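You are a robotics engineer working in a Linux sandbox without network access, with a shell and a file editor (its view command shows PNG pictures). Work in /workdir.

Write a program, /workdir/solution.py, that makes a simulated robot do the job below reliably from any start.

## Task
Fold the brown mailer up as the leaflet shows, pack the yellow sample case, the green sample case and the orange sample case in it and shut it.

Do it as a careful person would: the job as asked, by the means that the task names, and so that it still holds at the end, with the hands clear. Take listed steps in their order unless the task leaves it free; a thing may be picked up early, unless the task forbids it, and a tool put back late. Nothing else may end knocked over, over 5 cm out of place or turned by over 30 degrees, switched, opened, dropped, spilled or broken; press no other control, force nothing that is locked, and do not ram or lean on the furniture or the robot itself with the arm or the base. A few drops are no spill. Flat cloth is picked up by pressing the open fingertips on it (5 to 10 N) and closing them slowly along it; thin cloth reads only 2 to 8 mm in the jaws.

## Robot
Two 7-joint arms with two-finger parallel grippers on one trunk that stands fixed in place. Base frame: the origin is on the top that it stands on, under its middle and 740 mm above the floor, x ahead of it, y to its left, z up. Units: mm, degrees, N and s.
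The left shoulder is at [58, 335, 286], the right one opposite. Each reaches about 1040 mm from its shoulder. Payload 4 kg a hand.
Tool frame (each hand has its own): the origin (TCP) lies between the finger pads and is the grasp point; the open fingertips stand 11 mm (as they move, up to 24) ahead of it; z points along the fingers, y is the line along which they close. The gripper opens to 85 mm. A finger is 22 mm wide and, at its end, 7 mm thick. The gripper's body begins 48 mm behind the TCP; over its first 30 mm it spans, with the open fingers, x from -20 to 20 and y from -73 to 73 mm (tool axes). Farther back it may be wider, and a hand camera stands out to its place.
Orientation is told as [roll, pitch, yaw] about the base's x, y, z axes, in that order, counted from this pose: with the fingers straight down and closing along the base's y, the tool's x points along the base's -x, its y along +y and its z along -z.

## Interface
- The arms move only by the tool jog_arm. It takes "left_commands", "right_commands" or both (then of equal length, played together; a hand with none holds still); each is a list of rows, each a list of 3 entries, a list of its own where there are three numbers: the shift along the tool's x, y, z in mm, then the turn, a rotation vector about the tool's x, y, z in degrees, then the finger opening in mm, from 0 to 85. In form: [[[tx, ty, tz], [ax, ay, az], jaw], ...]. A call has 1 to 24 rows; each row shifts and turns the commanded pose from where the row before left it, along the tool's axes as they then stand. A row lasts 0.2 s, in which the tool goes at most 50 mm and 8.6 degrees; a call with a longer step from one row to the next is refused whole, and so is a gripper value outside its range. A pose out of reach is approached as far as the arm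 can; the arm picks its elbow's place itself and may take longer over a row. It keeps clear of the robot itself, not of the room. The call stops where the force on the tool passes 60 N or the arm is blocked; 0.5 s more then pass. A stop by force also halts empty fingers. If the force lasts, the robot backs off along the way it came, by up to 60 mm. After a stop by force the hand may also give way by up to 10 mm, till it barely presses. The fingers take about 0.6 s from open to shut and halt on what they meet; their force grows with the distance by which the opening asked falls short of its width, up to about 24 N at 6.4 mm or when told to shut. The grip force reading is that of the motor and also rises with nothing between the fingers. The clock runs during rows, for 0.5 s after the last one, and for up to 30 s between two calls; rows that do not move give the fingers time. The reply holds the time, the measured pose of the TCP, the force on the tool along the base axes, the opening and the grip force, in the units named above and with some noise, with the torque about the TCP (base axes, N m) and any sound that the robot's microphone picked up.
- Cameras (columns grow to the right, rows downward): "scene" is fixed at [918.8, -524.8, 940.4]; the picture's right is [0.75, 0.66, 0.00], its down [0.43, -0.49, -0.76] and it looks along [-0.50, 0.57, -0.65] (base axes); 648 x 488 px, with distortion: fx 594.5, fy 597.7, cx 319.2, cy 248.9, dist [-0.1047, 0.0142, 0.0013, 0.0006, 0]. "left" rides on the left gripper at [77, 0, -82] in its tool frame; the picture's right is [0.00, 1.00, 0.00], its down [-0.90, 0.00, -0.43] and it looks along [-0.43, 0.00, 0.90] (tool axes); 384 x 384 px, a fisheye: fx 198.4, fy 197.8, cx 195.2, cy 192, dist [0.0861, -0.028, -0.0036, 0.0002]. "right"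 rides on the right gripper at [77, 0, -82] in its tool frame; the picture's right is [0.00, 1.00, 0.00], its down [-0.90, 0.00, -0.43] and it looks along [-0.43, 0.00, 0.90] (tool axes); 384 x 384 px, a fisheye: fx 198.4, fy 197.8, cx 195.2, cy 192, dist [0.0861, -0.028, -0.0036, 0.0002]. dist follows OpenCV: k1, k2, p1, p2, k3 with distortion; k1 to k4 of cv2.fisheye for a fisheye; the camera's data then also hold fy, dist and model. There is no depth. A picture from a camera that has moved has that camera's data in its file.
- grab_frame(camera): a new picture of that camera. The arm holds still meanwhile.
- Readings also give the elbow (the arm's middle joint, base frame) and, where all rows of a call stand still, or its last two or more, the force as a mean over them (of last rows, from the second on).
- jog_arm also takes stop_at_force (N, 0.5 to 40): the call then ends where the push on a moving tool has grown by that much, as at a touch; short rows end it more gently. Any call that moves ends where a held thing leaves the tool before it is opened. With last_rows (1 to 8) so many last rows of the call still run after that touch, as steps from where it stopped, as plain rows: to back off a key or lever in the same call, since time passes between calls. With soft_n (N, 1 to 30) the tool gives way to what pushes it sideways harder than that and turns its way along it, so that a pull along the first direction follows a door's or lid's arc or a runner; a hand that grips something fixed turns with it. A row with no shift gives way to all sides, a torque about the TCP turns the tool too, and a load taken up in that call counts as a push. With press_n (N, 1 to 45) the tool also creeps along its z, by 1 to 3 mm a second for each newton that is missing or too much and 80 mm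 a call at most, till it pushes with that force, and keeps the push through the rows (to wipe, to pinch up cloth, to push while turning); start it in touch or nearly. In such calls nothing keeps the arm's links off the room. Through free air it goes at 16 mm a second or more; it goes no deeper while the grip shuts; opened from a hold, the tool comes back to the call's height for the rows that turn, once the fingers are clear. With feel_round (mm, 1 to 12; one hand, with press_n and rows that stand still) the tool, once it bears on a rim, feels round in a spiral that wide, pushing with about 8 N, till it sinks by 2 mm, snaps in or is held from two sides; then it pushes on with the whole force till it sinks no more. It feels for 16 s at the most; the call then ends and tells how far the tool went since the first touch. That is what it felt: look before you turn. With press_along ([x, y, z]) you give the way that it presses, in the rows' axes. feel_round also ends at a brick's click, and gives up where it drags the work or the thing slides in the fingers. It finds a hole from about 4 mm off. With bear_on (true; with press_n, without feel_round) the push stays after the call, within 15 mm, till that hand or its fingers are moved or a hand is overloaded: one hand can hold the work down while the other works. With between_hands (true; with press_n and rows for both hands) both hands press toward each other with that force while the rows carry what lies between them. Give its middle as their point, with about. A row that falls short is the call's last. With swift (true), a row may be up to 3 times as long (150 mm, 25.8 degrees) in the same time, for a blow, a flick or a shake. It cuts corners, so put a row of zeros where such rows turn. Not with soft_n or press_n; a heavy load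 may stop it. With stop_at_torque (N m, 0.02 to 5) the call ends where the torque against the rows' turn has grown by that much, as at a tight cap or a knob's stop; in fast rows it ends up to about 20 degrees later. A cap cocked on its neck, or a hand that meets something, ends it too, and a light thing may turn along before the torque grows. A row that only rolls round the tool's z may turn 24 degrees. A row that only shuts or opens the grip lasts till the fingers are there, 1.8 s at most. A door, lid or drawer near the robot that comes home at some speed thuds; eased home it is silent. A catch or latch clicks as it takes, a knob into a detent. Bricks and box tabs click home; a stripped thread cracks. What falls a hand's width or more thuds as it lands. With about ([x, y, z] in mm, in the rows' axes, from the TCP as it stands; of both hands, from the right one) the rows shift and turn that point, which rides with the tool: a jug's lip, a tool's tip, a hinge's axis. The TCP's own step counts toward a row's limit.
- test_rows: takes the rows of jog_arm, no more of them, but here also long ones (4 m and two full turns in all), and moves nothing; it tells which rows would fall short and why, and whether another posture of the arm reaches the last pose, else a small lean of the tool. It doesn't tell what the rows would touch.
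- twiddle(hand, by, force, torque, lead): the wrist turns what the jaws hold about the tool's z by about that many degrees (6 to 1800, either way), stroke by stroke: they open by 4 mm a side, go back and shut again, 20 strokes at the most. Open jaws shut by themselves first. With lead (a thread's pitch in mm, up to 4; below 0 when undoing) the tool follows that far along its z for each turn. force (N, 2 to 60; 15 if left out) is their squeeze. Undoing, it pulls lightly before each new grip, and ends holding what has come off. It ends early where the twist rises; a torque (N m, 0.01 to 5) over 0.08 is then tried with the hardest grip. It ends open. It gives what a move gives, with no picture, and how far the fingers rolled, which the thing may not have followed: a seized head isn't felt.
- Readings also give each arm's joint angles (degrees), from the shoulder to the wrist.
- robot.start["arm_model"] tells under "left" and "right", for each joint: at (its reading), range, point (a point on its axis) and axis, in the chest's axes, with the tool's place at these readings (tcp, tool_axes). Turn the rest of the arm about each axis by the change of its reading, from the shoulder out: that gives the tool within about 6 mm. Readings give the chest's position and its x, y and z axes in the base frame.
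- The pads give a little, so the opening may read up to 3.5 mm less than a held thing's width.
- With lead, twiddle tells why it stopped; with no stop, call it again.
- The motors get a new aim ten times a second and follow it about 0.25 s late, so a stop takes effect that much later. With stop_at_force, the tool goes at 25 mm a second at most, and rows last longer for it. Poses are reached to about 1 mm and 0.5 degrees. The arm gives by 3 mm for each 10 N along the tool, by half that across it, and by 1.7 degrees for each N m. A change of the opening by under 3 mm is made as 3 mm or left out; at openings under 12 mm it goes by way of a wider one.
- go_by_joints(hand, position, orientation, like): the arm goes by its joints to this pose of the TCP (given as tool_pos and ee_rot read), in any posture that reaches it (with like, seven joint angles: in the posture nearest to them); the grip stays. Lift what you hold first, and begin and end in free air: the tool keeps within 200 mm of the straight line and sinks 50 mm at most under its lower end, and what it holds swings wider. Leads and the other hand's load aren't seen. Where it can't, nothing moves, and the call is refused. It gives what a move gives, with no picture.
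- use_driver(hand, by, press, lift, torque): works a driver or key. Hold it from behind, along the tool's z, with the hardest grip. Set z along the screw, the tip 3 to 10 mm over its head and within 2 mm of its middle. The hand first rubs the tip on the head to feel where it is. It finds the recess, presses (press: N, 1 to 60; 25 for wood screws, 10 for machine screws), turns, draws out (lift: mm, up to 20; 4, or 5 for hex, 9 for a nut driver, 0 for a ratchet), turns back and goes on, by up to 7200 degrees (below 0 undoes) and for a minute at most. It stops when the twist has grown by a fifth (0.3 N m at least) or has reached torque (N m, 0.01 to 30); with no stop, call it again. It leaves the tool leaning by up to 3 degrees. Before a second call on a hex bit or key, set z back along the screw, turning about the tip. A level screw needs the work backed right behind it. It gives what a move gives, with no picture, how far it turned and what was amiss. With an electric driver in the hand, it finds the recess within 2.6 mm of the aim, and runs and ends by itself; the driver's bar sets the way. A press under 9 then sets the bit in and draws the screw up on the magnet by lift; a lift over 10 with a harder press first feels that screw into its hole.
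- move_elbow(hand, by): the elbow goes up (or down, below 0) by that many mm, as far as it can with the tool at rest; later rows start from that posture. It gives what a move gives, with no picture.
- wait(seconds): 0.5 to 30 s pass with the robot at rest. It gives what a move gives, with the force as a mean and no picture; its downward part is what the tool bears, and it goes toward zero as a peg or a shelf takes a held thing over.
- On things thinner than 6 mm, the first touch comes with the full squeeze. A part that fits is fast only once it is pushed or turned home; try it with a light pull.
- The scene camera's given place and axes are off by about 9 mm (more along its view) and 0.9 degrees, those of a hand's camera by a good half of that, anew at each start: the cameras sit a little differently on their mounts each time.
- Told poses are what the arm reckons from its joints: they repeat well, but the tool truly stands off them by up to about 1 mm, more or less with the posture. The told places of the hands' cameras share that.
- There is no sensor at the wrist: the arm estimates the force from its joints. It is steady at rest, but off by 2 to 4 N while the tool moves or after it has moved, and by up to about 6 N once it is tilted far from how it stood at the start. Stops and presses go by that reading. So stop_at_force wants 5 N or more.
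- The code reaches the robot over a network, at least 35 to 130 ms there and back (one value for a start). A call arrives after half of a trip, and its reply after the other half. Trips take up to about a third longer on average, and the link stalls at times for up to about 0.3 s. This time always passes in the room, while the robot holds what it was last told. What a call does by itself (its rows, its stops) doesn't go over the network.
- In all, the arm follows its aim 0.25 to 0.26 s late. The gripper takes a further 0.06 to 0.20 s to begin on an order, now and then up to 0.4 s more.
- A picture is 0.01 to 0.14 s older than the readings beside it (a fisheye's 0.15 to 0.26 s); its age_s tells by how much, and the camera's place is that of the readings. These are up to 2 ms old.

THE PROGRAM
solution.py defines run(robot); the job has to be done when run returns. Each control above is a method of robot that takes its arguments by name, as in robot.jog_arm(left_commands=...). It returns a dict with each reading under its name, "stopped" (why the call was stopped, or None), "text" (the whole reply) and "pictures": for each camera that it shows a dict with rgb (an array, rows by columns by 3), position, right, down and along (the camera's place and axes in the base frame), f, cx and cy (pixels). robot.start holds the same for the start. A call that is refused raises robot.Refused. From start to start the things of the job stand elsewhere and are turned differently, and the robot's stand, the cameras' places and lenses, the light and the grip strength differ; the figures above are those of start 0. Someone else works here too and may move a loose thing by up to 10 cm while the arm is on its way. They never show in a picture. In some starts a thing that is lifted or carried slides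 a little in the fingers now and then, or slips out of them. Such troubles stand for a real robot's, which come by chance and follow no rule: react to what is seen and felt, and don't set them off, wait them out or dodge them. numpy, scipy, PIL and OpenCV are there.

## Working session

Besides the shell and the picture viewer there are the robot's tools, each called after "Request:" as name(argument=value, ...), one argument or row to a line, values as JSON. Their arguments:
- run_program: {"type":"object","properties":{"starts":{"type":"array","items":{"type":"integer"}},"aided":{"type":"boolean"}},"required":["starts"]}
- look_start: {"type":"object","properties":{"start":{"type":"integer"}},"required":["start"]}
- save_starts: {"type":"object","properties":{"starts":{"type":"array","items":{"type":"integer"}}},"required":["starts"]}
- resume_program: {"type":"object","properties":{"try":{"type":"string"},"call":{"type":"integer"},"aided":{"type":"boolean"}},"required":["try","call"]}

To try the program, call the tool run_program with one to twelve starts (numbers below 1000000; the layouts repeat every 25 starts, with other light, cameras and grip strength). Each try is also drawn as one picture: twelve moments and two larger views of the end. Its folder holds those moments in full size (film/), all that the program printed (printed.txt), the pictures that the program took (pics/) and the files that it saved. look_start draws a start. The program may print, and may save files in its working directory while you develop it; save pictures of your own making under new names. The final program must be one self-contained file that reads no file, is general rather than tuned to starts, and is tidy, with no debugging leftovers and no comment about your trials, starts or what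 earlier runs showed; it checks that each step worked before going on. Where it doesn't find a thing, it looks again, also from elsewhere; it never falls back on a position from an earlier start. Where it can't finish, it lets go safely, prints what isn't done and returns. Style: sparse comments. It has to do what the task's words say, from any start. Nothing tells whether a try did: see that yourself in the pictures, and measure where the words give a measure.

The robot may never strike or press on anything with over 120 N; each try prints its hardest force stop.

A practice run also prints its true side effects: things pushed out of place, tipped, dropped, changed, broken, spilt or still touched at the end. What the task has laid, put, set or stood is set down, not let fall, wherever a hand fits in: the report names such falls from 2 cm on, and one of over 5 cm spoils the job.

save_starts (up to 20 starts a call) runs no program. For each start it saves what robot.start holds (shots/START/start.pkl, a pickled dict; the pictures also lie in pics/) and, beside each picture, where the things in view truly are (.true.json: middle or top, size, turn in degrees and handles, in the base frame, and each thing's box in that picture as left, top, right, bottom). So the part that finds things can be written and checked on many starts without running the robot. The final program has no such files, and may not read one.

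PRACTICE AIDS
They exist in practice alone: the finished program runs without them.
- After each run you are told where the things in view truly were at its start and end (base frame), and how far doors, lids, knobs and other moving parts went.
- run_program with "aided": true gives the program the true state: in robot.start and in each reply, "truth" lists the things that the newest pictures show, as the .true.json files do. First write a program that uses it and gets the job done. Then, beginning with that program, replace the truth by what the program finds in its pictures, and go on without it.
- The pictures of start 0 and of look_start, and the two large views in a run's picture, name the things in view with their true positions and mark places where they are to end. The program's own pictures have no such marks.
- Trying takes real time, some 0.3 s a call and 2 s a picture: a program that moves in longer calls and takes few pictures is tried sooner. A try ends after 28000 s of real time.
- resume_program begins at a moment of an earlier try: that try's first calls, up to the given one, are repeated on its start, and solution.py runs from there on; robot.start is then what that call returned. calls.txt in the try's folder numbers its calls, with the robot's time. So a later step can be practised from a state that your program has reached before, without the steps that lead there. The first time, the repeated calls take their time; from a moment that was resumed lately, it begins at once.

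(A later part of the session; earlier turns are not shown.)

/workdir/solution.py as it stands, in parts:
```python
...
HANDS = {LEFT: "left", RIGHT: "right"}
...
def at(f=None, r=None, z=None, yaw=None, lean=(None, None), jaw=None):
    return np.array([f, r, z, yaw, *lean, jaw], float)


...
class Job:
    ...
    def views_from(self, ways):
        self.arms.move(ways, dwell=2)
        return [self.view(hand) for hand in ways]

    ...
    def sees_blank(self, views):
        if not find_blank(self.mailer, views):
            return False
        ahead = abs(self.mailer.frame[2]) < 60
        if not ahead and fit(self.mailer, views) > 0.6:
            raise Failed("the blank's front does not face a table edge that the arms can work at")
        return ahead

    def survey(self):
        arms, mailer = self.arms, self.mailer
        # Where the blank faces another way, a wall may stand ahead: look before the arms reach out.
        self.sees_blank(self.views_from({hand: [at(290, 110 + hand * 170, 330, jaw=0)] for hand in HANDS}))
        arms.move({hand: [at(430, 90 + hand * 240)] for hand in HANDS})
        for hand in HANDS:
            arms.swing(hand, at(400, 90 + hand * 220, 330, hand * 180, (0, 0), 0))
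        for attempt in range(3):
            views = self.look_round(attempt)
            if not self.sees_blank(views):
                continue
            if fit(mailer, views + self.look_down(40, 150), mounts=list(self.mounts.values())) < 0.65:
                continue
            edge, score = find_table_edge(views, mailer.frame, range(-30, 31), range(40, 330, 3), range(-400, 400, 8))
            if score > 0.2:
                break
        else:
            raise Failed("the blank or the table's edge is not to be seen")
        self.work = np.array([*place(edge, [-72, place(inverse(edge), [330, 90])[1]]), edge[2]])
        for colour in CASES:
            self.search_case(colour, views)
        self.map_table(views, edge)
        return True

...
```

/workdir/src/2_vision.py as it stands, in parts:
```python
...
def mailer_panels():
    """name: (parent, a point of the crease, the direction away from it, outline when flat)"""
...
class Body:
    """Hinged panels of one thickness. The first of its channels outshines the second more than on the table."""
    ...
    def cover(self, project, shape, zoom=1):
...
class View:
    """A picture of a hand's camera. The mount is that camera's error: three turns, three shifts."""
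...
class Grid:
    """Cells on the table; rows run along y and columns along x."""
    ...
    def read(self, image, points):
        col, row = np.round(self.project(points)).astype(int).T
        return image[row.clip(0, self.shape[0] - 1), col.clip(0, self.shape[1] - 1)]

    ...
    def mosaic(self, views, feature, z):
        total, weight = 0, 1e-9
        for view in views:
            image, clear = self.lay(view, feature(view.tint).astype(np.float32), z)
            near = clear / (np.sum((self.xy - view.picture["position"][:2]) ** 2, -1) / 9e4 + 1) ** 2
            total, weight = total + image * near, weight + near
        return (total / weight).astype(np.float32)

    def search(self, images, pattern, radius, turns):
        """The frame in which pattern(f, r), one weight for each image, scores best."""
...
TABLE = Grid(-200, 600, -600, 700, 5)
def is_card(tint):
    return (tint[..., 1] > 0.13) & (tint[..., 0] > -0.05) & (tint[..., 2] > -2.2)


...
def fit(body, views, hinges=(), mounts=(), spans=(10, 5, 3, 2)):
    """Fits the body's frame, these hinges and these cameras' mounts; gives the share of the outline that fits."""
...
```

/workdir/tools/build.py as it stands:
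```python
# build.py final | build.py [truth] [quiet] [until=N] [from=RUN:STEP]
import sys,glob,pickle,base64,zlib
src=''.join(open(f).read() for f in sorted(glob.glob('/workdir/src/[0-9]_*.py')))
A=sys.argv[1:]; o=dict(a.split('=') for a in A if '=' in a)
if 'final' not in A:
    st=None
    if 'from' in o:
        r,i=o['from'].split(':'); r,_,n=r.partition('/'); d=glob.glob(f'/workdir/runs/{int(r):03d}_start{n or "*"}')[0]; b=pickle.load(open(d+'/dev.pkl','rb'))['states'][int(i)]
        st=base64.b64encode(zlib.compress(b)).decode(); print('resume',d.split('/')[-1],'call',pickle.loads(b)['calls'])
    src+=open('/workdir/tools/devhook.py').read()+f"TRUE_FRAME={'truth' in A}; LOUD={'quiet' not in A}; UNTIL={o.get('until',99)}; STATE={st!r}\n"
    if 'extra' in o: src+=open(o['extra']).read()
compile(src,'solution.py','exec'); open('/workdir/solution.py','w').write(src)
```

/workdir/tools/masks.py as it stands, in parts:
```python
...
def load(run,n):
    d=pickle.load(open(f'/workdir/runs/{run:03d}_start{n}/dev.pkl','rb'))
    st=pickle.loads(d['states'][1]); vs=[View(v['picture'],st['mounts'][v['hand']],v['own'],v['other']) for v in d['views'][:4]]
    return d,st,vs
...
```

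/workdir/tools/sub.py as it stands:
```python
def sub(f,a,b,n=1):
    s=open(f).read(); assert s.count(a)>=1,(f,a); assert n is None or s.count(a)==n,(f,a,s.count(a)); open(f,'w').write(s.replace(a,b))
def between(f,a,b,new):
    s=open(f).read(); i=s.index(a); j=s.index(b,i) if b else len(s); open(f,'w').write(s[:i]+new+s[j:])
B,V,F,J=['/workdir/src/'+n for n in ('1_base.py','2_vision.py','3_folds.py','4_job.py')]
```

Request:
run_program(
  starts=[121,96,71,46,100,109],
  aided=true,
)

```text
start 121: the program ran to its end; ended at 9 s after 5 calls; force stops 0; side effects: none; picture: runs/068_start121/film.png
truly, at the start (base frame, mm): brown mailer middle [124.0, 181.0, 2.0], turned -131.0 degrees; yellow sample case middle [218.0, 453.0, 9.0], turned -129.0 degrees; brown mailer inside top [127.0, 178.0, 3.0], turned -131.0 degrees; green sample case middle [404.0, 270.0, 9.0], turned -157.0 degrees; orange sample case middle [40.0, -111.0, 9.0], turned -82.0 degrees; leaflet middle [329.0, -143.0, 133.0], turned -136.0 degrees; brown mailer tuck flap middle [311.0, 16.0, 2.0], turned to -0.0 degrees (shut 90.0, open 0.0); brown mailer lid middle [251.0, 69.0, 2.0], turned to 0.0 degrees (shut 90.0, open 0.0); brown mailer left lid wing middle [324.0, 152.0, 2.0], turned to 0.0 degrees (shut 90.0, open 0.0); blue cord reel middle [421.0, 534.0, 15.0], turned -135.0 degrees; brown mailer right lid wing middle [179.0, -14.0, 2.0], turned to 0.0 degrees (shut 90.0, open 0.0); brown mailer back wall middle [188.0, 124.0, 2.0], turned to 0.0 degrees (shut 90.0, open 0.0); cord comb middle [481.0, 714.0, 15.0], turned -132.0 degrees; brown mailer left back ear middle [265.0, 215.0, 2.0], turned to 0.0 degrees (shut 90.0, open 0.0); red cord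 reel middle [329.0, 484.0, 15.0], turned -135.0 degrees; dispenser base middle [590.0, 606.0, 31.0], turned -135.0 degrees
truly, at the end (base frame, mm): brown mailer middle [124.0, 181.0, 2.0], turned -131.0 degrees; yellow sample case middle [218.0, 453.0, 9.0], turned -129.0 degrees; brown mailer inside top [127.0, 178.0, 3.0], turned -131.0 degrees; green sample case middle [404.0, 270.0, 9.0], turned -157.0 degrees; orange sample case middle [40.0, -111.0, 9.0], turned -82.0 degrees; leaflet middle [329.0, -143.0, 133.0], turned -136.0 degrees; brown mailer left inner wall middle [255.0, 330.0, 2.0], turned to -0.0 degrees (shut 90.0, open 0.0); brown mailer left wall top middle [233.0, 305.0, 2.0], turned to -0.0 degrees (shut 90.0, open 0.0); brown mailer left back ear middle [265.0, 215.0, 2.0], turned to 0.0 degrees (shut 90.0, open 0.0); brown mailer tuck flap middle [311.0, 16.0, 2.0], turned to -0.0 degrees (shut 90.0, open 0.0); brown mailer left outer wall middle [210.0, 278.0, 2.0], turned to -0.0 degrees (shut 90.0, open 0.0); brown mailer right lid wing middle [179.0, -14.0, 2.0], turned to 0.0 degrees (shut 90.0, open 0.0); brown mailer lid middle [251.0, 69.0, 2.0], turned to 0.0 degrees (shut 90.0, open 0.0); brown mailer left lid wing middle [324.0, 152.0, 2.0], turned to 0.0 degrees (shut 90.0, open 0.0); rod knob middle [410.0, 410.0, 11.0], turned 45.0 degrees; brown mailer left front ear middle [139.0, 326.0, 2.0], turned to -0.0 degrees (shut 90.0, open 0.0)
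truly, parts that move: brown mailer tuck flap turns from 90 (shut) to 0 (open) degrees: -0 at the start, -0 to -0 on the way, -0 at the end; brown mailer lid turns from 90 (shut) to 0 (open) degrees: 0 at the start, 0 to 0 on the way, 0 at the end; brown mailer left lid wing turns from 90 (shut) to 0 (open) degrees: 0 at the start, 0 to 0 on the way, 0 at the end; brown mailer right lid wing turns from 90 (shut) to 0 (open) degrees: 0 at the start, 0 to 0 on the way, 0 at the end; brown mailer back wall turns from 90 (shut) to 0 (open) degrees: 0 at the start, 0 to 0 on the way, 0 at the end; brown mailer left back ear turns from 90 (shut) to 0 (open) degrees: 0 at the start, 0 to 0 on the way, 0 at the end; brown mailer left inner wall turns from 90 (shut) to 0 (open) degrees: -0 at the start, -0 to -0 on the way, -0 at the end; brown mailer left wall top turns from 90 (shut) to 0 (open) degrees: -0 at the start, -0 to -0 on the way, -0 at the end
  blank True 120 180 140 true 124 181 139
  fit v0 q=0.67 err -3.9 -0.8 0.1 t0 
  ! look the table over call 3: Failed("the blank's front does not face a table edge that the arms can work at")
0 look the table over: the blank's front does not face a table edge that the arms can work at 9s cpu 2 | 124 181 139 t0 
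GAVE UP 0 look the table over the blank's front does not face a table edge that the arms can work at

start 96: the program ran to its end; ended at 8 s after 5 calls; force stops 0; side effects: none; picture: runs/068_start96/film.png
truly, at the start (base frame, mm): brown mailer middle [124.0, 181.0, 2.0], turned -131.0 degrees; yellow sample case middle [218.0, 453.0, 9.0], turned -129.0 degrees; brown mailer inside top [127.0, 178.0, 3.0], turned -131.0 degrees; green sample case middle [404.0, 270.0, 9.0], turned -157.0 degrees; orange sample case middle [40.0, -111.0, 9.0], turned -82.0 degrees; leaflet middle [329.0, -143.0, 133.0], turned -136.0 degrees; brown mailer tuck flap middle [311.0, 16.0, 2.0], turned to -0.0 degrees (shut 90.0, open 0.0); brown mailer left lid wing middle [324.0, 152.0, 2.0], turned to 0.0 degrees (shut 90.0, open 0.0); blue cord reel middle [421.0, 534.0, 15.0], turned -135.0 degrees; brown mailer lid middle [251.0, 69.0, 2.0], turned to 0.0 degrees (shut 90.0, open 0.0); red cord reel middle [329.0, 484.0, 15.0], turned -135.0 degrees; rod knob middle [410.0, 410.0, 11.0], turned 45.0 degrees; yellow cord reel middle [502.0, 445.0, 15.0], turned -135.0 degrees; brown mailer left back ear middle [265.0, 215.0, 2.0], turned to 0.0 degrees (shut 90.0, open 0.0); brown mailer back wall middle [188.0, 124.0, 2.0], turned to 0.0 degrees (shut 90.0, open 0.0); brown mailer right lid wing middle [179.0, -14.0, 2.0], turned to 0.0 degrees (shut 90.0, open 0.0)
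truly, at the end (base frame, mm): brown mailer middle [124.0, 181.0, 2.0], turned -131.0 degrees; yellow sample case middle [218.0, 453.0, 9.0], turned -129.0 degrees; brown mailer inside top [127.0, 178.0, 3.0], turned -131.0 degrees; green sample case middle [404.0, 270.0, 9.0], turned -157.0 degrees; orange sample case middle [40.0, -111.0, 9.0], turned -82.0 degrees; leaflet middle [329.0, -143.0, 133.0], turned -136.0 degrees; brown mailer left inner wall middle [255.0, 330.0, 2.0], turned to -0.0 degrees (shut 90.0, open 0.0); brown mailer left wall top middle [233.0, 305.0, 2.0], turned to -0.0 degrees (shut 90.0, open 0.0); brown mailer left back ear middle [265.0, 215.0, 2.0], turned to 0.0 degrees (shut 90.0, open 0.0); brown mailer tuck flap middle [311.0, 16.0, 2.0], turned to -0.0 degrees (shut 90.0, open 0.0); brown mailer left outer wall middle [210.0, 278.0, 2.0], turned to -0.0 degrees (shut 90.0, open 0.0); brown mailer right lid wing middle [179.0, -14.0, 2.0], turned to 0.0 degrees (shut 90.0, open 0.0); brown mailer left lid wing middle [324.0, 152.0, 2.0], turned to 0.0 degrees (shut 90.0, open 0.0); brown mailer lid middle [251.0, 69.0, 2.0], turned to 0.0 degrees (shut 90.0, open 0.0); rod knob middle [410.0, 410.0, 11.0], turned 45.0 degrees; brown mailer left front ear middle [139.0, 326.0, 2.0], turned to -0.0 degrees (shut 90.0, open 0.0)
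truly, parts that move: brown mailer tuck flap turns from 90 (shut) to 0 (open) degrees: -0 at the start, -0 to -0 on the way, -0 at the end; brown mailer left lid wing turns from 90 (shut) to 0 (open) degrees: 0 at the start, 0 to 0 on the way, 0 at the end; brown mailer lid turns from 90 (shut) to 0 (open) degrees: 0 at the start, 0 to 0 on the way, 0 at the end; brown mailer left back ear turns from 90 (shut) to 0 (open) degrees: 0 at the start, 0 to 0 on the way, 0 at the end; brown mailer back wall turns from 90 (shut) to 0 (open) degrees: 0 at the start, 0 to 0 on the way, 0 at the end; brown mailer right lid wing turns from 90 (shut) to 0 (open) degrees: 0 at the start, 0 to 0 on the way, 0 at the end; brown mailer left inner wall turns from 90 (shut) to 0 (open) degrees: -0 at the start, -0 to -0 on the way, -0 at the end; brown mailer left wall top turns from 90 (shut) to 0 (open) degrees: -0 at the start, -0 to -0 on the way, -0 at the end
  blank True 120 180 140 true 124 181 139
  fit v0 q=0.84 err -3.5 -0.4 -0.1 t0 
  ! look the table over call 3: Failed("the blank's front does not face a table edge that the arms can work at")
0 look the table over: the blank's front does not face a table edge that the arms can work at 8s cpu 2 | 124 181 139 t0 
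GAVE UP 0 look the table over the blank's front does not face a table edge that the arms can work at

start 71: the program ran to its end; ended at 7 s after 5 calls; force stops 0; side effects: none; picture: runs/068_start71/film.png
truly, at the start (base frame, mm): brown mailer middle [124.0, 181.0, 2.0], turned -131.0 degrees; yellow sample case middle [218.0, 453.0, 9.0], turned -129.0 degrees; brown mailer inside top [127.0, 178.0, 3.0], turned -131.0 degrees; green sample case middle [404.0, 270.0, 9.0], turned -157.0 degrees; orange sample case middle [40.0, -111.0, 9.0], turned -82.0 degrees; rod knob middle [410.0, 410.0, 11.0], turned 45.0 degrees; red cord reel middle [329.0, 484.0, 15.0], turned -135.0 degrees; yellow cord reel middle [502.0, 445.0, 15.0], turned -135.0 degrees; blue cord reel middle [421.0, 534.0, 15.0], turned -135.0 degrees; leaflet middle [329.0, -143.0, 133.0], turned -136.0 degrees; brown mailer left inner wall middle [255.0, 330.0, 2.0], turned to -0.0 degrees (shut 90.0, open 0.0); brown mailer tuck flap middle [311.0, 16.0, 2.0], turned to -0.0 degrees (shut 90.0, open 0.0); brown mailer left lid wing middle [324.0, 152.0, 2.0], turned to 0.0 degrees (shut 90.0, open 0.0); brown mailer left wall top middle [233.0, 305.0, 2.0], turned to -0.0 degrees (shut 90.0, open 0.0); brown mailer lid middle [251.0, 69.0, 2.0], turned to 0.0 degrees (shut 90.0, open 0.0); brown mailer left outer wall middle [210.0, 278.0, 2.0], turned to -0.0 degrees (shut 90.0, open 0.0)
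truly, at the end (base frame, mm): brown mailer middle [124.0, 181.0, 2.0], turned -131.0 degrees; yellow sample case middle [218.0, 453.0, 9.0], turned -129.0 degrees; brown mailer inside top [127.0, 178.0, 3.0], turned -131.0 degrees; green sample case middle [404.0, 270.0, 9.0], turned -157.0 degrees; orange sample case middle [40.0, -111.0, 9.0], turned -82.0 degrees; leaflet middle [329.0, -143.0, 133.0], turned -136.0 degrees; brown mailer left inner wall middle [255.0, 330.0, 2.0], turned to -0.0 degrees (shut 90.0, open 0.0); brown mailer left wall top middle [233.0, 305.0, 2.0], turned to -0.0 degrees (shut 90.0, open 0.0); brown mailer left back ear middle [265.0, 215.0, 2.0], turned to 0.0 degrees (shut 90.0, open 0.0); brown mailer tuck flap middle [311.0, 16.0, 2.0], turned to -0.0 degrees (shut 90.0, open 0.0); brown mailer left outer wall middle [210.0, 278.0, 2.0], turned to -0.0 degrees (shut 90.0, open 0.0); brown mailer right lid wing middle [179.0, -14.0, 2.0], turned to 0.0 degrees (shut 90.0, open 0.0); brown mailer left lid wing middle [324.0, 152.0, 2.0], turned to 0.0 degrees (shut 90.0, open 0.0); brown mailer lid middle [251.0, 69.0, 2.0], turned to 0.0 degrees (shut 90.0, open 0.0); rod knob middle [410.0, 410.0, 11.0], turned 45.0 degrees; brown mailer left front ear middle [139.0, 326.0, 2.0], turned to -0.0 degrees (shut 90.0, open 0.0)
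truly, parts that move: brown mailer left inner wall turns from 90 (shut) to 0 (open) degrees: -0 at the start, -0 to -0 on the way, -0 at the end; brown mailer tuck flap turns from 90 (shut) to 0 (open) degrees: -0 at the start, -0 to -0 on the way, -0 at the end; brown mailer left lid wing turns from 90 (shut) to 0 (open) degrees: 0 at the start, 0 to 0 on the way, 0 at the end; brown mailer left wall top turns from 90 (shut) to 0 (open) degrees: -0 at the start, -0 to -0 on the way, -0 at the end; brown mailer lid turns from 90 (shut) to 0 (open) degrees: 0 at the start, 0 to 0 on the way, 0 at the end; brown mailer left outer wall turns from 90 (shut) to 0 (open) degrees: -0 at the start, -0 to -0 on the way, -0 at the end; brown mailer left back ear turns from 90 (shut) to 0 (open) degrees: 0 at the start, 0 to 0 on the way, 0 at the end; brown mailer right lid wing turns from 90 (shut) to 0 (open) degrees: 0 at the start, 0 to 0 on the way, 0 at the end
  blank True 120 190 136 true 124 181 139
  fit v0 q=0.71 err -2.4 5.1 -0.3 t0 
  ! look the table over call 3: Failed("the blank's front does not face a table edge that the arms can work at")
0 look the table over: the blank's front does not face a table edge that the arms can work at 7s cpu 2 | 124 181 139 t0 
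GAVE UP 0 look the table over the blank's front does not face a table edge that the arms can work at

start 46: the program ran to its end; ended at 11 s after 6 calls; force stops 0; side effects: none; picture: runs/068_start46/film.png
truly, at the start (base frame, mm): brown mailer middle [124.0, 181.0, 2.0], turned -131.0 degrees; yellow sample case middle [218.0, 453.0, 9.0], turned -129.0 degrees; brown mailer inside top [127.0, 178.0, 3.0], turned -131.0 degrees; green sample case middle [404.0, 270.0, 9.0], turned -157.0 degrees; orange sample case middle [40.0, -111.0, 9.0], turned -82.0 degrees; blue cord reel middle [421.0, 534.0, 15.0], turned -135.0 degrees; leaflet middle [329.0, -143.0, 133.0], turned -136.0 degrees; cord comb middle [481.0, 714.0, 15.0], turned -132.0 degrees; dispenser base middle [590.0, 606.0, 31.0], turned -135.0 degrees; yellow cord reel middle [502.0, 445.0, 15.0], turned -135.0 degrees; red cord reel middle [329.0, 484.0, 15.0], turned -135.0 degrees; brown mailer tuck flap middle [311.0, 16.0, 2.0], turned to -0.0 degrees (shut 90.0, open 0.0); rod knob middle [410.0, 410.0, 11.0], turned 45.0 degrees; brown mailer lid middle [251.0, 69.0, 2.0], turned to 0.0 degrees (shut 90.0, open 0.0); brown mailer left lid wing middle [324.0, 152.0, 2.0], turned to 0.0 degrees (shut 90.0, open 0.0); brown mailer right lid wing middle [179.0, -14.0, 2.0], turned to 0.0 degrees (shut 90.0, open 0.0)
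truly, at the end (base frame, mm): brown mailer middle [124.0, 181.0, 2.0], turned -131.0 degrees; yellow sample case middle [218.0, 453.0, 9.0], turned -129.0 degrees; brown mailer inside top [127.0, 178.0, 3.0], turned -131.0 degrees; green sample case middle [404.0, 270.0, 9.0], turned -157.0 degrees; orange sample case middle [40.0, -111.0, 9.0], turned -82.0 degrees; leaflet middle [329.0, -143.0, 133.0], turned -136.0 degrees; rod knob middle [410.0, 410.0, 11.0], turned 45.0 degrees; yellow cord reel middle [502.0, 445.0, 15.0], turned -135.0 degrees; red cord reel middle [329.0, 484.0, 15.0], turned -135.0 degrees; brown mailer left inner wall middle [255.0, 330.0, 2.0], turned to -0.0 degrees (shut 90.0, open 0.0); blue cord reel middle [421.0, 534.0, 15.0], turned -135.0 degrees; brown mailer left wall top middle [233.0, 305.0, 2.0], turned to -0.0 degrees (shut 90.0, open 0.0); brown mailer tuck flap middle [311.0, 16.0, 2.0], turned to -0.0 degrees (shut 90.0, open 0.0); brown mailer left back ear middle [265.0, 215.0, 2.0], turned to 0.0 degrees (shut 90.0, open 0.0); brown mailer left lid wing middle [324.0, 152.0, 2.0], turned to 0.0 degrees (shut 90.0, open 0.0); brown mailer left outer wall middle [210.0, 278.0, 2.0], turned to -0.0 degrees (shut 90.0, open 0.0)
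truly, parts that move: brown mailer tuck flap turns from 90 (shut) to 0 (open) degrees: -0 at the start, -0 to -0 on the way, -0 at the end; brown mailer lid turns from 90 (shut) to 0 (open) degrees: 0 at the start, 0 to 0 on the way, 0 at the end; brown mailer left lid wing turns from 90 (shut) to 0 (open) degrees: 0 at the start, 0 to 0 on the way, 0 at the end; brown mailer right lid wing turns from 90 (shut) to 0 (open) degrees: 0 at the start, 0 to 0 on the way, 0 at the end; brown mailer left inner wall turns from 90 (shut) to 0 (open) degrees: -0 at the start, -0 to -0 on the way, -0 at the end; brown mailer left wall top turns from 90 (shut) to 0 (open) degrees: -0 at the start, -0 to -0 on the way, -0 at the end; brown mailer left back ear turns from 90 (shut) to 0 (open) degrees: 0 at the start, 0 to 0 on the way, 0 at the end; brown mailer left outer wall turns from 90 (shut) to 0 (open) degrees: -0 at the start, -0 to -0 on the way, -0 at the end
  blank True 120 185 136 true 124 181 139
  fit v0 q=0.51 err 3.1 -3.1 -0.4 t0 
  call 4 stopped in row 6 (right hand): the arm was blocked (forearm on something outside); the commanded pose is now t the right forearm leant on something, up to 37 N / stops so far: 1
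  ! look the table over call 4: Failed('stopped in row 6 (right hand): the arm was blocked (forearm on something outside); the commanded pose is now the measured one')
  call 5 None the right forearm leant on something, up to 7 N / stops so far: 1
  call 6 None the right forearm leant on something, up to 12 N / stops so far: 1
0 look the table over: stopped in row 6 (right hand): the arm was blocked (forearm on something outside); the commanded pose is now the measured one 11s cpu 2 | 124 181 139 t0 
GAVE UP 0 look the table over stopped in row 6 (right hand): the arm was blocked (forearm on something outside); the commanded pose is now the measured one

start 100: the program ran to its end; ended at 38 s after 15 calls; force stops 0; side effects: none; picture: runs/068_start100/film.png
truly, at the start (base frame, mm): brown mailer middle [194.0, 156.0, 2.0], turned 113.0 degrees; yellow sample case middle [159.0, -75.0, 9.0], turned 76.0 degrees; brown mailer inside top [191.0, 154.0, 3.0], turned 113.0 degrees; green sample case middle [65.0, -137.0, 9.0], turned -60.0 degrees; orange sample case middle [317.0, 378.0, 9.0], turned -11.0 degrees; brown mailer left front ear middle [318.0, 79.0, 2.0], turned to -0.0 degrees (shut 90.0, open 0.0); brown mailer left wall top middle [258.0, 4.0, 2.0], turned to -0.0 degrees (shut 90.0, open 0.0); brown mailer left outer wall middle [245.0, 36.0, 2.0], turned to 0.0 degrees (shut 90.0, open 0.0); brown mailer left inner wall middle [271.0, -28.0, 2.0], turned to -0.0 degrees (shut 90.0, open 0.0); brown mailer front wall middle [273.0, 189.0, 2.0], turned to 0.0 degrees (shut 90.0, open 0.0); brown mailer left back ear middle [163.0, 14.0, 2.0], turned to 0.0 degrees (shut 90.0, open 0.0); brown mailer back wall middle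 [115.0, 123.0, 2.0], turned to 0.0 degrees (shut 90.0, open 0.0); brown mailer right front ear middle [226.0, 298.0, 2.0], turned to -0.0 degrees (shut 90.0, open 0.0); brown mailer left lid wing middle [81.0, -11.0, 2.0], turned to 0.0 degrees (shut 90.0, open 0.0); brown mailer right outer wall middle [144.0, 276.0, 2.0], turned to -0.0 degrees (shut 90.0, open 0.0); brown mailer lid middle [38.0, 90.0, 2.0], turned to 0.0 degrees (shut 90.0, open 0.0)
truly, at the end (base frame, mm): brown mailer middle [194.0, 156.0, 2.0], turned 113.0 degrees; yellow sample case middle [159.0, -75.0, 9.0], turned 76.0 degrees; brown mailer inside top [191.0, 154.0, 3.0], turned 113.0 degrees; green sample case middle [65.0, -137.0, 9.0], turned -60.0 degrees; orange sample case middle [317.0, 378.0, 9.0], turned -11.0 degrees; brown mailer left front ear middle [318.0, 79.0, 2.0], turned to -0.0 degrees (shut 90.0, open 0.0); brown mailer right front ear middle [226.0, 298.0, 2.0], turned to -0.0 degrees (shut 90.0, open 0.0); brown mailer right outer wall middle [144.0, 276.0, 2.0], turned to -0.0 degrees (shut 90.0, open 0.0); brown mailer left outer wall middle [245.0, 36.0, 2.0], turned to 0.0 degrees (shut 90.0, open 0.0); brown mailer right wall top middle [131.0, 308.0, 2.0], turned to -0.0 degrees (shut 90.0, open 0.0); brown mailer left wall top middle [258.0, 4.0, 2.0], turned to -0.0 degrees (shut 90.0, open 0.0); brown mailer right inner wall middle [117.0, 340.0, 2.0], turned to -0.0 degrees (shut 90.0, open 0.0); brown mailer left inner wall middle [271.0, -28.0, 2.0], turned to -0.0 degrees (shut 90.0, open 0.0); brown mailer front wall middle [273.0, 189.0, 2.0], turned to 0.0 degrees (shut 90.0, open 0.0); brown mailer right back ear middle [71.0, 233.0, 2.0], turned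 to 0.0 degrees (shut 90.0, open 0.0); brown mailer left back ear middle [163.0, 14.0, 2.0], turned to 0.0 degrees (shut 90.0, open 0.0)
truly, parts that move: brown mailer left front ear turns from 90 (shut) to 0 (open) degrees: -0 at the start, -0 to -0 on the way, -0 at the end; brown mailer left wall top turns from 90 (shut) to 0 (open) degrees: -0 at the start, -0 to -0 on the way, -0 at the end; brown mailer left outer wall turns from 90 (shut) to 0 (open) degrees: 0 at the start, 0 to 0 on the way, 0 at the end; brown mailer left inner wall turns from 90 (shut) to 0 (open) degrees: -0 at the start, -0 to -0 on the way, -0 at the end; brown mailer front wall turns from 90 (shut) to 0 (open) degrees: 0 at the start, 0 to 0 on the way, 0 at the end; brown mailer left back ear turns from 90 (shut) to 0 (open) degrees: 0 at the start, 0 to 0 on the way, 0 at the end; brown mailer back wall turns from 90 (shut) to 0 (open) degrees: 0 at the start, 0 to 0 on the way, 0 at the end; brown mailer right front ear turns from 90 (shut) to 0 (open) degrees: -0 at the start, -0 to -0 on the way, -0 at the end
  blank True 195 160 24 true 194 156 23
  blank True 195 155 24 true 194 156 23
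  fit v2 q=0.88 err -0.3 0.6 0.0 t0  m(-0.4 0.2 0.1 1.6 5.2 -6.6) m(-0.0 -0.8 0.6 3.6 2.0 -0.8)
  yellow v2 err -0.4 -0.7 2.7 true 159 -75 76 9 0
  green v2 err -0.9 -2.1 0.8 true 65 -137 -60 9 0
  orange v2 err -0.4 1.2 -0.3 true 317 378 -11 9 0
0 look the table over: None 38s cpu 9 | 194 156 23 t0

start 109: the program ran to its end; ended at 40 s after 15 calls; force stops 0; side effects: none; picture: runs/068_start109/film.png
truly, at the start (base frame, mm): brown mailer middle [192.0, 161.0, 2.0], turned 56.0 degrees; yellow sample case middle [270.0, -182.0, 9.0], turned 123.0 degrees; brown mailer inside top [189.0, 163.0, 3.0], turned 56.0 degrees; green sample case middle [109.0, -219.0, 9.0], turned -23.0 degrees; orange sample case middle [198.0, 424.0, 9.0], turned -14.0 degrees; brown mailer front wall middle [263.0, 114.0, 2.0], turned to 0.0 degrees (shut 90.0, open 0.0); brown mailer left front ear middle [196.0, 15.0, 2.0], turned to -0.0 degrees (shut 90.0, open 0.0); brown mailer right front ear middle [328.0, 213.0, 2.0], turned to -0.0 degrees (shut 90.0, open 0.0); brown mailer left outer wall middle [120.0, 53.0, 2.0], turned to -0.0 degrees (shut 90.0, open 0.0); brown mailer left wall top middle [101.0, 23.0, 2.0], turned to 0.0 degrees (shut 90.0, open 0.0); brown mailer left inner wall middle [82.0, -5.0, 2.0], turned to 0.0 degrees (shut 90.0, open 0.0); brown mailer right outer wall middle [264.0, 269.0, 2.0], turned to -0.0 degrees (shut 90.0, open 0.0); brown mailer right inner wall middle [302.0, 327.0, 2.0], turned to 0.0 degrees (shut 90.0, open 0.0); brown mailer right wall top middle [283.0, 298.0, 2.0], turned to 0.0 degrees (shut 90.0, open 0.0); red cord reel middle [260.0, -325.0, 15.0], turned 90.0 degrees; brown mailer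 back wall middle [121.0, 208.0, 2.0], turned to -0.0 degrees (shut 90.0, open 0.0)
truly, at the end (base frame, mm): brown mailer middle [192.0, 161.0, 2.0], turned 56.0 degrees; yellow sample case middle [270.0, -182.0, 9.0], turned 123.0 degrees; brown mailer inside top [189.0, 163.0, 3.0], turned 56.0 degrees; green sample case middle [109.0, -219.0, 9.0], turned -23.0 degrees; orange sample case middle [198.0, 424.0, 9.0], turned -14.0 degrees; brown mailer left front ear middle [196.0, 15.0, 2.0], turned to -0.0 degrees (shut 90.0, open 0.0); brown mailer right outer wall middle [264.0, 269.0, 2.0], turned to -0.0 degrees (shut 90.0, open 0.0); brown mailer right front ear middle [328.0, 213.0, 2.0], turned to -0.0 degrees (shut 90.0, open 0.0); brown mailer left outer wall middle [120.0, 53.0, 2.0], turned to -0.0 degrees (shut 90.0, open 0.0); brown mailer right wall top middle [283.0, 298.0, 2.0], turned to 0.0 degrees (shut 90.0, open 0.0); brown mailer left wall top middle [101.0, 23.0, 2.0], turned to 0.0 degrees (shut 90.0, open 0.0); brown mailer right inner wall middle [302.0, 327.0, 2.0], turned to 0.0 degrees (shut 90.0, open 0.0); brown mailer left inner wall middle [82.0, -5.0, 2.0], turned to 0.0 degrees (shut 90.0, open 0.0); brown mailer front wall middle [263.0, 114.0, 2.0], turned to 0.0 degrees (shut 90.0, open 0.0); brown mailer right back ear middle [188.0, 306.0, 2.0], turned to 0.0 degrees (shut 90.0, open 0.0); brown mailer left back ear middle [56.0, 108.0, 2.0], turned to 0.0 degrees (shut 90.0, open 0.0)
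truly, parts that move: brown mailer front wall turns from 90 (shut) to 0 (open) degrees: 0 at the start, 0 to 0 on the way, 0 at the end; brown mailer left front ear turns from 90 (shut) to 0 (open) degrees: -0 at the start, -0 to -0 on the way, -0 at the end; brown mailer right front ear turns from 90 (shut) to 0 (open) degrees: -0 at the start, -0 to -0 on the way, -0 at the end; brown mailer left outer wall turns from 90 (shut) to 0 (open) degrees: -0 at the start, -0 to -0 on the way, -0 at the end; brown mailer left wall top turns from 90 (shut) to 0 (open) degrees: 0 at the start, 0 to 0 on the way, 0 at the end; brown mailer left inner wall turns from 90 (shut) to 0 (open) degrees: 0 at the start, 0 to 0 on the way, 0 at the end; brown mailer right outer wall turns from 90 (shut) to 0 (open) degrees: -0 at the start, -0 to -0 on the way, -0 at the end; brown mailer right inner wall turns from 90 (shut) to 0 (open) degrees: 0 at the start, 0 to 0 on the way, 0 at the end
  blank True 190 160 -32 true 192 161 -34
  blank True 195 165 -32 true 192 161 -34
  fit v2 q=0.87 err -0.1 0.6 0.4 t0  m(0.4 0.2 -0.2 -5.2 -5.2 6.3) m(-0.1 0.1 0.0 1.3 -3.2 0.9)
  yellow v2 err -0.3 -0.1 -0.2 true 270 -182 123 9 0
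  green v2 err -0.4 -0.2 -1.3 true 109 -219 -23 9 0
  orange v2 err 0.2 1.8 -0.4 true 198 424 -14 9 0
0 look the table over: None 40s cpu 10 | 192 161 -34 t0
```

```bash
cd /workdir; cat > tools/wrongfit.py <<'E'
import sys,glob,pickle
exec(''.join(open(f).read() for f in sorted(glob.glob('/workdir/src/[0-9]_*.py'))))
S=pickle.load(open('/workdir/view/surveys.pkl','rb')); m=Body(mailer_panels(),3,[1,2]); out=[]
local = Grid(-320, 321, -320, 321, 5); inside = m.cover(local.project, local.shape)
weights = (2.0 * inside - cv2.dilate(inside, np.ones((11, 11), np.uint8))) / inside.sum()
sets=[[View(v['picture'],np.zeros(6),v['own'],v['other']) for v in o['views'][:2]] for o in list(S.values())[::2]]
for n in (100,109):
    sets.append([View(v['picture'],np.zeros(6),v['own'],v['other']) for v in pickle.load(open(f'/workdir/runs/068_start{n}/dev.pkl','rb'))['views'][:2]])
for V in sets:
    card = TABLE.mosaic(V, lambda tint: is_card(tint) * 2 - 1, 3)
    pat=lambda f, r: [local.read(weights, np.dstack([f, r])).T]
    s0,_=TABLE.search([card],pat,320,range(-60,61,4))
    s,m.frame=TABLE.search([card],pat,320,range(64,300,4)); out.append((s0,s,fit(m,V)))
out=np.array(out); print('true score min',out[:,0].min().round(2),'wrong score max',out[:,1].max().round(2),'gap min',(out[:,0]-out[:,1]).min().round(2),'wrong fit',np.sort(out[:,2]).round(2)[-6:])
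E
python3 tools/wrongfit.py
```

```text
true score min 0.91 wrong score max 0.91 gap min 0.17 wrong fit [0.17 0.18 0.18 0.19 0.2  0.2 ]
```

```bash
cd /workdir; python3 - <<'E'
exec(open('/workdir/tools/sub.py').read())
sub(J,"if not ahead and fit(self.mailer, views) > 0.6:","if not ahead and fit(self.mailer, views) > 0.33:")
sub(J,"""        self.sees_blank(self.views_from({hand: [at(290, 110 + hand * 170, 330, jaw=0)] for hand in HANDS}))
""","""        for x, z in ((290, 330), (250, 380)):
            if self.sees_blank(self.views_from({hand: [at(x, 110 + hand * 170, z, jaw=0)] for hand in HANDS})):
                break
""")
sub(J,"at(430, 90 + hand * 240)]","at(430, 90 + hand * 240, 330)]")
E
python3 tools/build.py final; rm -rf src_bak066; cp -r src src_bak069; cp solution.py solution_final069.py; python3 -m pyflakes solution.py 2>&1 | head; awk 'length>125' solution.py | wc -l
```

```text
python3.13: No module named pyflakes
1
```

Request:
run_program(
  starts=[126,127,128,129,130,131,132,133,134,135,136,137],
)

```text
start 126: the program ran to its end; ended at 838 s after 392 calls; force stops 0; side effects: none; picture: runs/069_start126/film.png
truly, at the start (base frame, mm): brown mailer middle [213.0, 90.0, 2.0], turned 123.0 degrees; yellow sample case middle [228.0, -212.0, 9.0], turned -42.0 degrees; brown mailer inside top [210.0, 88.0, 3.0], turned 123.0 degrees; green sample case middle [39.0, -207.0, 9.0], turned -167.0 degrees; orange sample case middle [286.0, 411.0, 9.0], turned 166.0 degrees; brown mailer left inner wall middle [321.0, -77.0, 2.0], turned to 0.0 degrees (shut 90.0, open 0.0); brown mailer left front ear middle [348.0, 36.0, 2.0], turned to -0.0 degrees (shut 90.0, open 0.0); brown mailer left wall top middle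 [302.0, -48.0, 2.0], turned to 0.0 degrees (shut 90.0, open 0.0); brown mailer front wall middle [285.0, 136.0, 2.0], turned to 0.0 degrees (shut 90.0, open 0.0); brown mailer right front ear middle [220.0, 236.0, 2.0], turned to -0.0 degrees (shut 90.0, open 0.0); brown mailer left outer wall middle [284.0, -19.0, 2.0], turned to -0.0 degrees (shut 90.0, open 0.0); brown mailer left back ear middle [207.0, -55.0, 2.0], turned to 0.0 degrees (shut 90.0, open 0.0); brown mailer right outer wall middle [143.0, 200.0, 2.0], turned to -0.0 degrees (shut 90.0, open 0.0)
truly, at the end (base frame, mm): brown mailer right wall top middle [336.0, 180.0, 65.0], turned to 84.8 degrees (shut 90.0, open 0.0); brown mailer left wall top middle [340.0, -10.0, 65.0], turned to 83.9 degrees (shut 90.0, open 0.0); brown mailer right outer wall middle [336.0, 183.0, 33.0], turned to 89.6 degrees (shut 90.0, open 0.0); brown mailer right lid wing middle [335.0, 171.0, 39.0], turned to 92.6 degrees (shut 90.0, open 0.0); brown mailer left outer wall middle [340.0, -14.0, 33.0], turned to 89.6 degrees (shut 90.0, open 0.0); brown mailer left lid wing middle [339.0, -1.0, 39.0], turned to 91.9 degrees (shut 90.0, open 0.0); brown mailer right inner wall middle [336.0, 176.0, 34.0], turned to 94.5 degrees (shut 90.0, open 0.0); brown mailer left inner wall middle [340.0, -6.0, 34.0], turned to 95.4 degrees (shut 90.0, open 0.0); brown mailer lid middle [338.0, 85.0, 62.0], turned to 91.3 degrees (shut 90.0, open 0.0); brown mailer back wall middle [285.0, 84.0, 33.0], turned to 91.1 degrees (shut 90.0, open 0.0); red cord reel middle [260.0, -325.0, 15.0], turned 90.0 degrees; brown mailer front wall middle [392.0, 86.0, 33.0], turned to 89.3 degrees (shut 90.0, open 0.0); rod knob middle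 [150.0, -330.0, 11.0], turned -90.0 degrees; blue cord reel middle [230.0, -425.0, 15.0], turned 90.0 degrees; yellow cord reel middle [110.0, -420.0, 15.0], turned 90.0 degrees
truly, parts that move: brown mailer left inner wall turns from 90 (shut) to 0 (open) degrees: 0 at the start, 0 to 109.9 on the way, 95.4 at the end; brown mailer left front ear turns from 90 (shut) to 0 (open) degrees: -0 at the start, -13.5 to 157.1 on the way, 89.5 at the end; brown mailer left wall top turns from 90 (shut) to 0 (open) degrees: 0 at the start, -0.3 to 98.9 on the way, 83.9 at the end; brown mailer front wall turns from 90 (shut) to 0 (open) degrees: 0 at the start, 0 to 141.4 on the way, 89.3 at the end; brown mailer right front ear turns from 90 (shut) to 0 (open) degrees: -0 at the start, -13.5 to 158.6 on the way, 89.5 at the end; brown mailer left outer wall turns from 90 (shut) to 0 (open) degrees: -0 at the start, -0 to 90.4 on the way, 89.6 at the end; brown mailer left back ear turns from 90 (shut) to 0 (open) degrees: 0 at the start, -67.5 to 157.8 on the way, 89.5 at the end; brown mailer right outer wall turns from 90 (shut) to 0 (open) degrees: -0 at the start, -0 to 90.3 on the way, 89.6 at the end
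The mailer is folded, packed and shut.

start 127: the program ran to its end; ended at 813 s after 383 calls; force stops 0; side effects: none; picture: runs/069_start127/film.png
truly, at the start (base frame, mm): brown mailer middle [249.0, 72.0, 2.0], turned 76.0 degrees; yellow sample case middle [156.0, -222.0, 9.0], turned -132.0 degrees; brown mailer inside top [245.0, 73.0, 3.0], turned 76.0 degrees; green sample case middle [56.0, -155.0, 9.0], turned -75.0 degrees; orange sample case middle [220.0, 407.0, 9.0], turned 52.0 degrees; brown mailer right front ear middle [360.0, 166.0, 2.0], turned to -0.0 degrees (shut 90.0, open 0.0); brown mailer right inner wall middle [299.0, 264.0, 2.0], turned to 0.0 degrees (shut 90.0, open 0.0); brown mailer right wall top middle [290.0, 231.0, 2.0], turned to 0.0 degrees (shut 90.0, open 0.0); brown mailer right outer wall middle [281.0, 198.0, 2.0], turned to -0.0 degrees (shut 90.0, open 0.0); brown mailer left front ear middle [301.0, -64.0, 2.0], turned to -0.0 degrees (shut 90.0, open 0.0); brown mailer front wall middle [332.0, 50.0, 2.0], turned to 0.0 degrees (shut 90.0, open 0.0); brown mailer right back ear middle [197.0, 208.0, 2.0], turned to 0.0 degrees (shut 90.0, open 0.0); brown mailer left outer wall middle [217.0, -54.0, 2.0], turned to -0.0 degrees (shut 90.0, open 0.0); brown mailer left wall top middle [208.0, -88.0, 2.0], turned to 0.0 degrees (shut 90.0, open 0.0); brown mailer left inner wall middle [199.0, -121.0, 2.0], turned to 0.0 degrees (shut 90.0, open 0.0)
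truly, at the end (base frame, mm): brown mailer right wall top middle [341.0, 186.0, 65.0], turned to 82.4 degrees (shut 90.0, open 0.0); brown mailer left wall top middle [334.0, -4.0, 65.0], turned to 82.7 degrees (shut 90.0, open 0.0); brown mailer right outer wall middle [341.0, 189.0, 33.0], turned to 89.6 degrees (shut 90.0, open 0.0); brown mailer right lid wing middle [340.0, 176.0, 39.0], turned to 93.3 degrees (shut 90.0, open 0.0); brown mailer left outer wall middle [334.0, -8.0, 33.0], turned to 89.6 degrees (shut 90.0, open 0.0); brown mailer left lid wing middle [333.0, 5.0, 39.0], turned to 92.6 degrees (shut 90.0, open 0.0); brown mailer right inner wall middle [341.0, 182.0, 34.0], turned to 96.9 degrees (shut 90.0, open 0.0); brown mailer left inner wall middle [334.0, -1.0, 34.0], turned to 96.6 degrees (shut 90.0, open 0.0); brown mailer lid middle [337.0, 91.0, 62.0], turned to 91.4 degrees (shut 90.0, open 0.0); brown mailer back wall middle [284.0, 93.0, 33.0], turned to 91.1 degrees (shut 90.0, open 0.0); red cord reel middle [260.0, -325.0, 15.0], turned 90.0 degrees; brown mailer front wall middle [392.0, 89.0, 33.0], turned to 89.3 degrees (shut 90.0, open 0.0); rod knob middle [150.0, -330.0, 11.0], turned -90.0 degrees; blue cord reel middle [230.0, -425.0, 15.0], turned 90.0 degrees; yellow cord reel middle [110.0, -420.0, 15.0], turned 90.0 degrees
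truly, parts that move: brown mailer right front ear turns from 90 (shut) to 0 (open) degrees: -0 at the start, -13.2 to 156.6 on the way, 89.5 at the end; brown mailer right inner wall turns from 90 (shut) to 0 (open) degrees: 0 at the start, 0 to 109.1 on the way, 96.9 at the end; brown mailer right wall top turns from 90 (shut) to 0 (open) degrees: 0 at the start, 0 to 98.8 on the way, 82.4 at the end; brown mailer right outer wall turns from 90 (shut) to 0 (open) degrees: -0 at the start, -0 to 90.2 on the way, 89.6 at the end; brown mailer left front ear turns from 90 (shut) to 0 (open) degrees: -0 at the start, -13.2 to 158 on the way, 89.5 at the end; brown mailer front wall turns from 90 (shut) to 0 (open) degrees: 0 at the start, 0 to 141.3 on the way, 89.3 at the end; brown mailer right back ear turns from 90 (shut) to 0 (open) degrees: 0 at the start, -62.6 to 164.4 on the way, 89.5 at the end; brown mailer left outer wall turns from 90 (shut) to 0 (open) degrees: -0 at the start, -0 to 90.4 on the way, 89.6 at the end
The mailer is folded, packed and shut.

start 128: the program ran to its end; ended at 845 s after 393 calls; force stops 0; side effects: none; picture: runs/069_start128/film.png
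truly, at the start (base frame, mm): brown mailer middle [274.0, -7.0, 2.0], turned 74.0 degrees; yellow sample case middle [246.0, -316.0, 9.0], turned -110.0 degrees; brown mailer inside top [270.0, -6.0, 3.0], turned 74.0 degrees; green sample case middle [94.0, -225.0, 9.0], turned -66.0 degrees; orange sample case middle [174.0, 334.0, 9.0], turned 27.0 degrees; brown mailer right front ear middle [387.0, 85.0, 2.0], turned to -0.0 degrees (shut 90.0, open 0.0); brown mailer right wall top middle [319.0, 152.0, 2.0], turned to 0.0 degrees (shut 90.0, open 0.0); brown mailer right inner wall middle [328.0, 185.0, 2.0], turned to 0.0 degrees (shut 90.0, open 0.0); brown mailer right outer wall middle [309.0, 118.0, 2.0], turned to -0.0 degrees (shut 90.0, open 0.0); brown mailer front wall middle [356.0, -30.0, 2.0], turned to 0.0 degrees (shut 90.0, open 0.0); brown mailer right back ear middle [225.0, 130.0, 2.0], turned to 0.0 degrees (shut 90.0, open 0.0); red cord reel middle [260.0, -425.0, 15.0], turned 90.0 degrees; brown mailer left front ear middle [322.0, -144.0, 2.0], turned to -0.0 degrees (shut 90.0, open 0.0); brown mailer left inner wall middle [220.0, -198.0, 2.0], turned to 0.0 degrees (shut 90.0, open 0.0); brown mailer back wall middle [191.0, 16.0, 2.0], turned to -0.0 degrees (shut 90.0, open 0.0); brown mailer left wall top middle [229.0, -165.0, 2.0], turned to 0.0 degrees (shut 90.0, open 0.0)
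truly, at the end (base frame, mm): brown mailer left wall top middle [338.0, -7.0, 65.0], turned to 81.0 degrees (shut 90.0, open 0.0); brown mailer right wall top middle [330.0, 183.0, 65.0], turned to 83.6 degrees (shut 90.0, open 0.0); brown mailer left outer wall middle [338.0, -10.0, 33.0], turned to 89.6 degrees (shut 90.0, open 0.0); brown mailer right outer wall middle [330.0, 186.0, 33.0], turned to 89.6 degrees (shut 90.0, open 0.0); brown mailer left lid wing middle [336.0, 2.0, 39.0], turned to 91.5 degrees (shut 90.0, open 0.0); brown mailer right lid wing middle [329.0, 173.0, 39.0], turned to 93.6 degrees (shut 90.0, open 0.0); brown mailer left inner wall middle [338.0, -3.0, 35.0], turned to 98.3 degrees (shut 90.0, open 0.0); brown mailer right inner wall middle [330.0, 179.0, 34.0], turned to 95.7 degrees (shut 90.0, open 0.0); brown mailer lid middle [334.0, 88.0, 62.0], turned to 91.4 degrees (shut 90.0, open 0.0); brown mailer back wall middle [280.0, 86.0, 33.0], turned to 91.2 degrees (shut 90.0, open 0.0); brown mailer front wall middle [388.0, 90.0, 33.0], turned to 89.2 degrees (shut 90.0, open 0.0); red cord reel middle [260.0, -425.0, 15.0], turned 90.0 degrees; rod knob middle [150.0, -430.0, 11.0], turned -90.0 degrees
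truly, parts that move: brown mailer right front ear turns from 90 (shut) to 0 (open) degrees: -0 at the start, -15.7 to 160.4 on the way, 89.5 at the end; brown mailer right wall top turns from 90 (shut) to 0 (open) degrees: 0 at the start, 0 to 99 on the way, 83.6 at the end; brown mailer right inner wall turns from 90 (shut) to 0 (open) degrees: 0 at the start, 0 to 109.2 on the way, 95.7 at the end; brown mailer right outer wall turns from 90 (shut) to 0 (open) degrees: -0 at the start, -0.1 to 90.4 on the way, 89.6 at the end; brown mailer front wall turns from 90 (shut) to 0 (open) degrees: 0 at the start, 0 to 142.2 on the way, 89.2 at the end; brown mailer right back ear turns from 90 (shut) to 0 (open) degrees: 0 at the start, -63.4 to 162.2 on the way, 89.5 at the end; brown mailer left front ear turns from 90 (shut) to 0 (open) degrees: -0 at the start, -15.7 to 156.7 on the way, 89.5 at the end; brown mailer left inner wall turns from 90 (shut) to 0 (open) degrees: 0 at the start, 0 to 109 on the way, 98.3 at the end
The mailer is folded, packed and shut.

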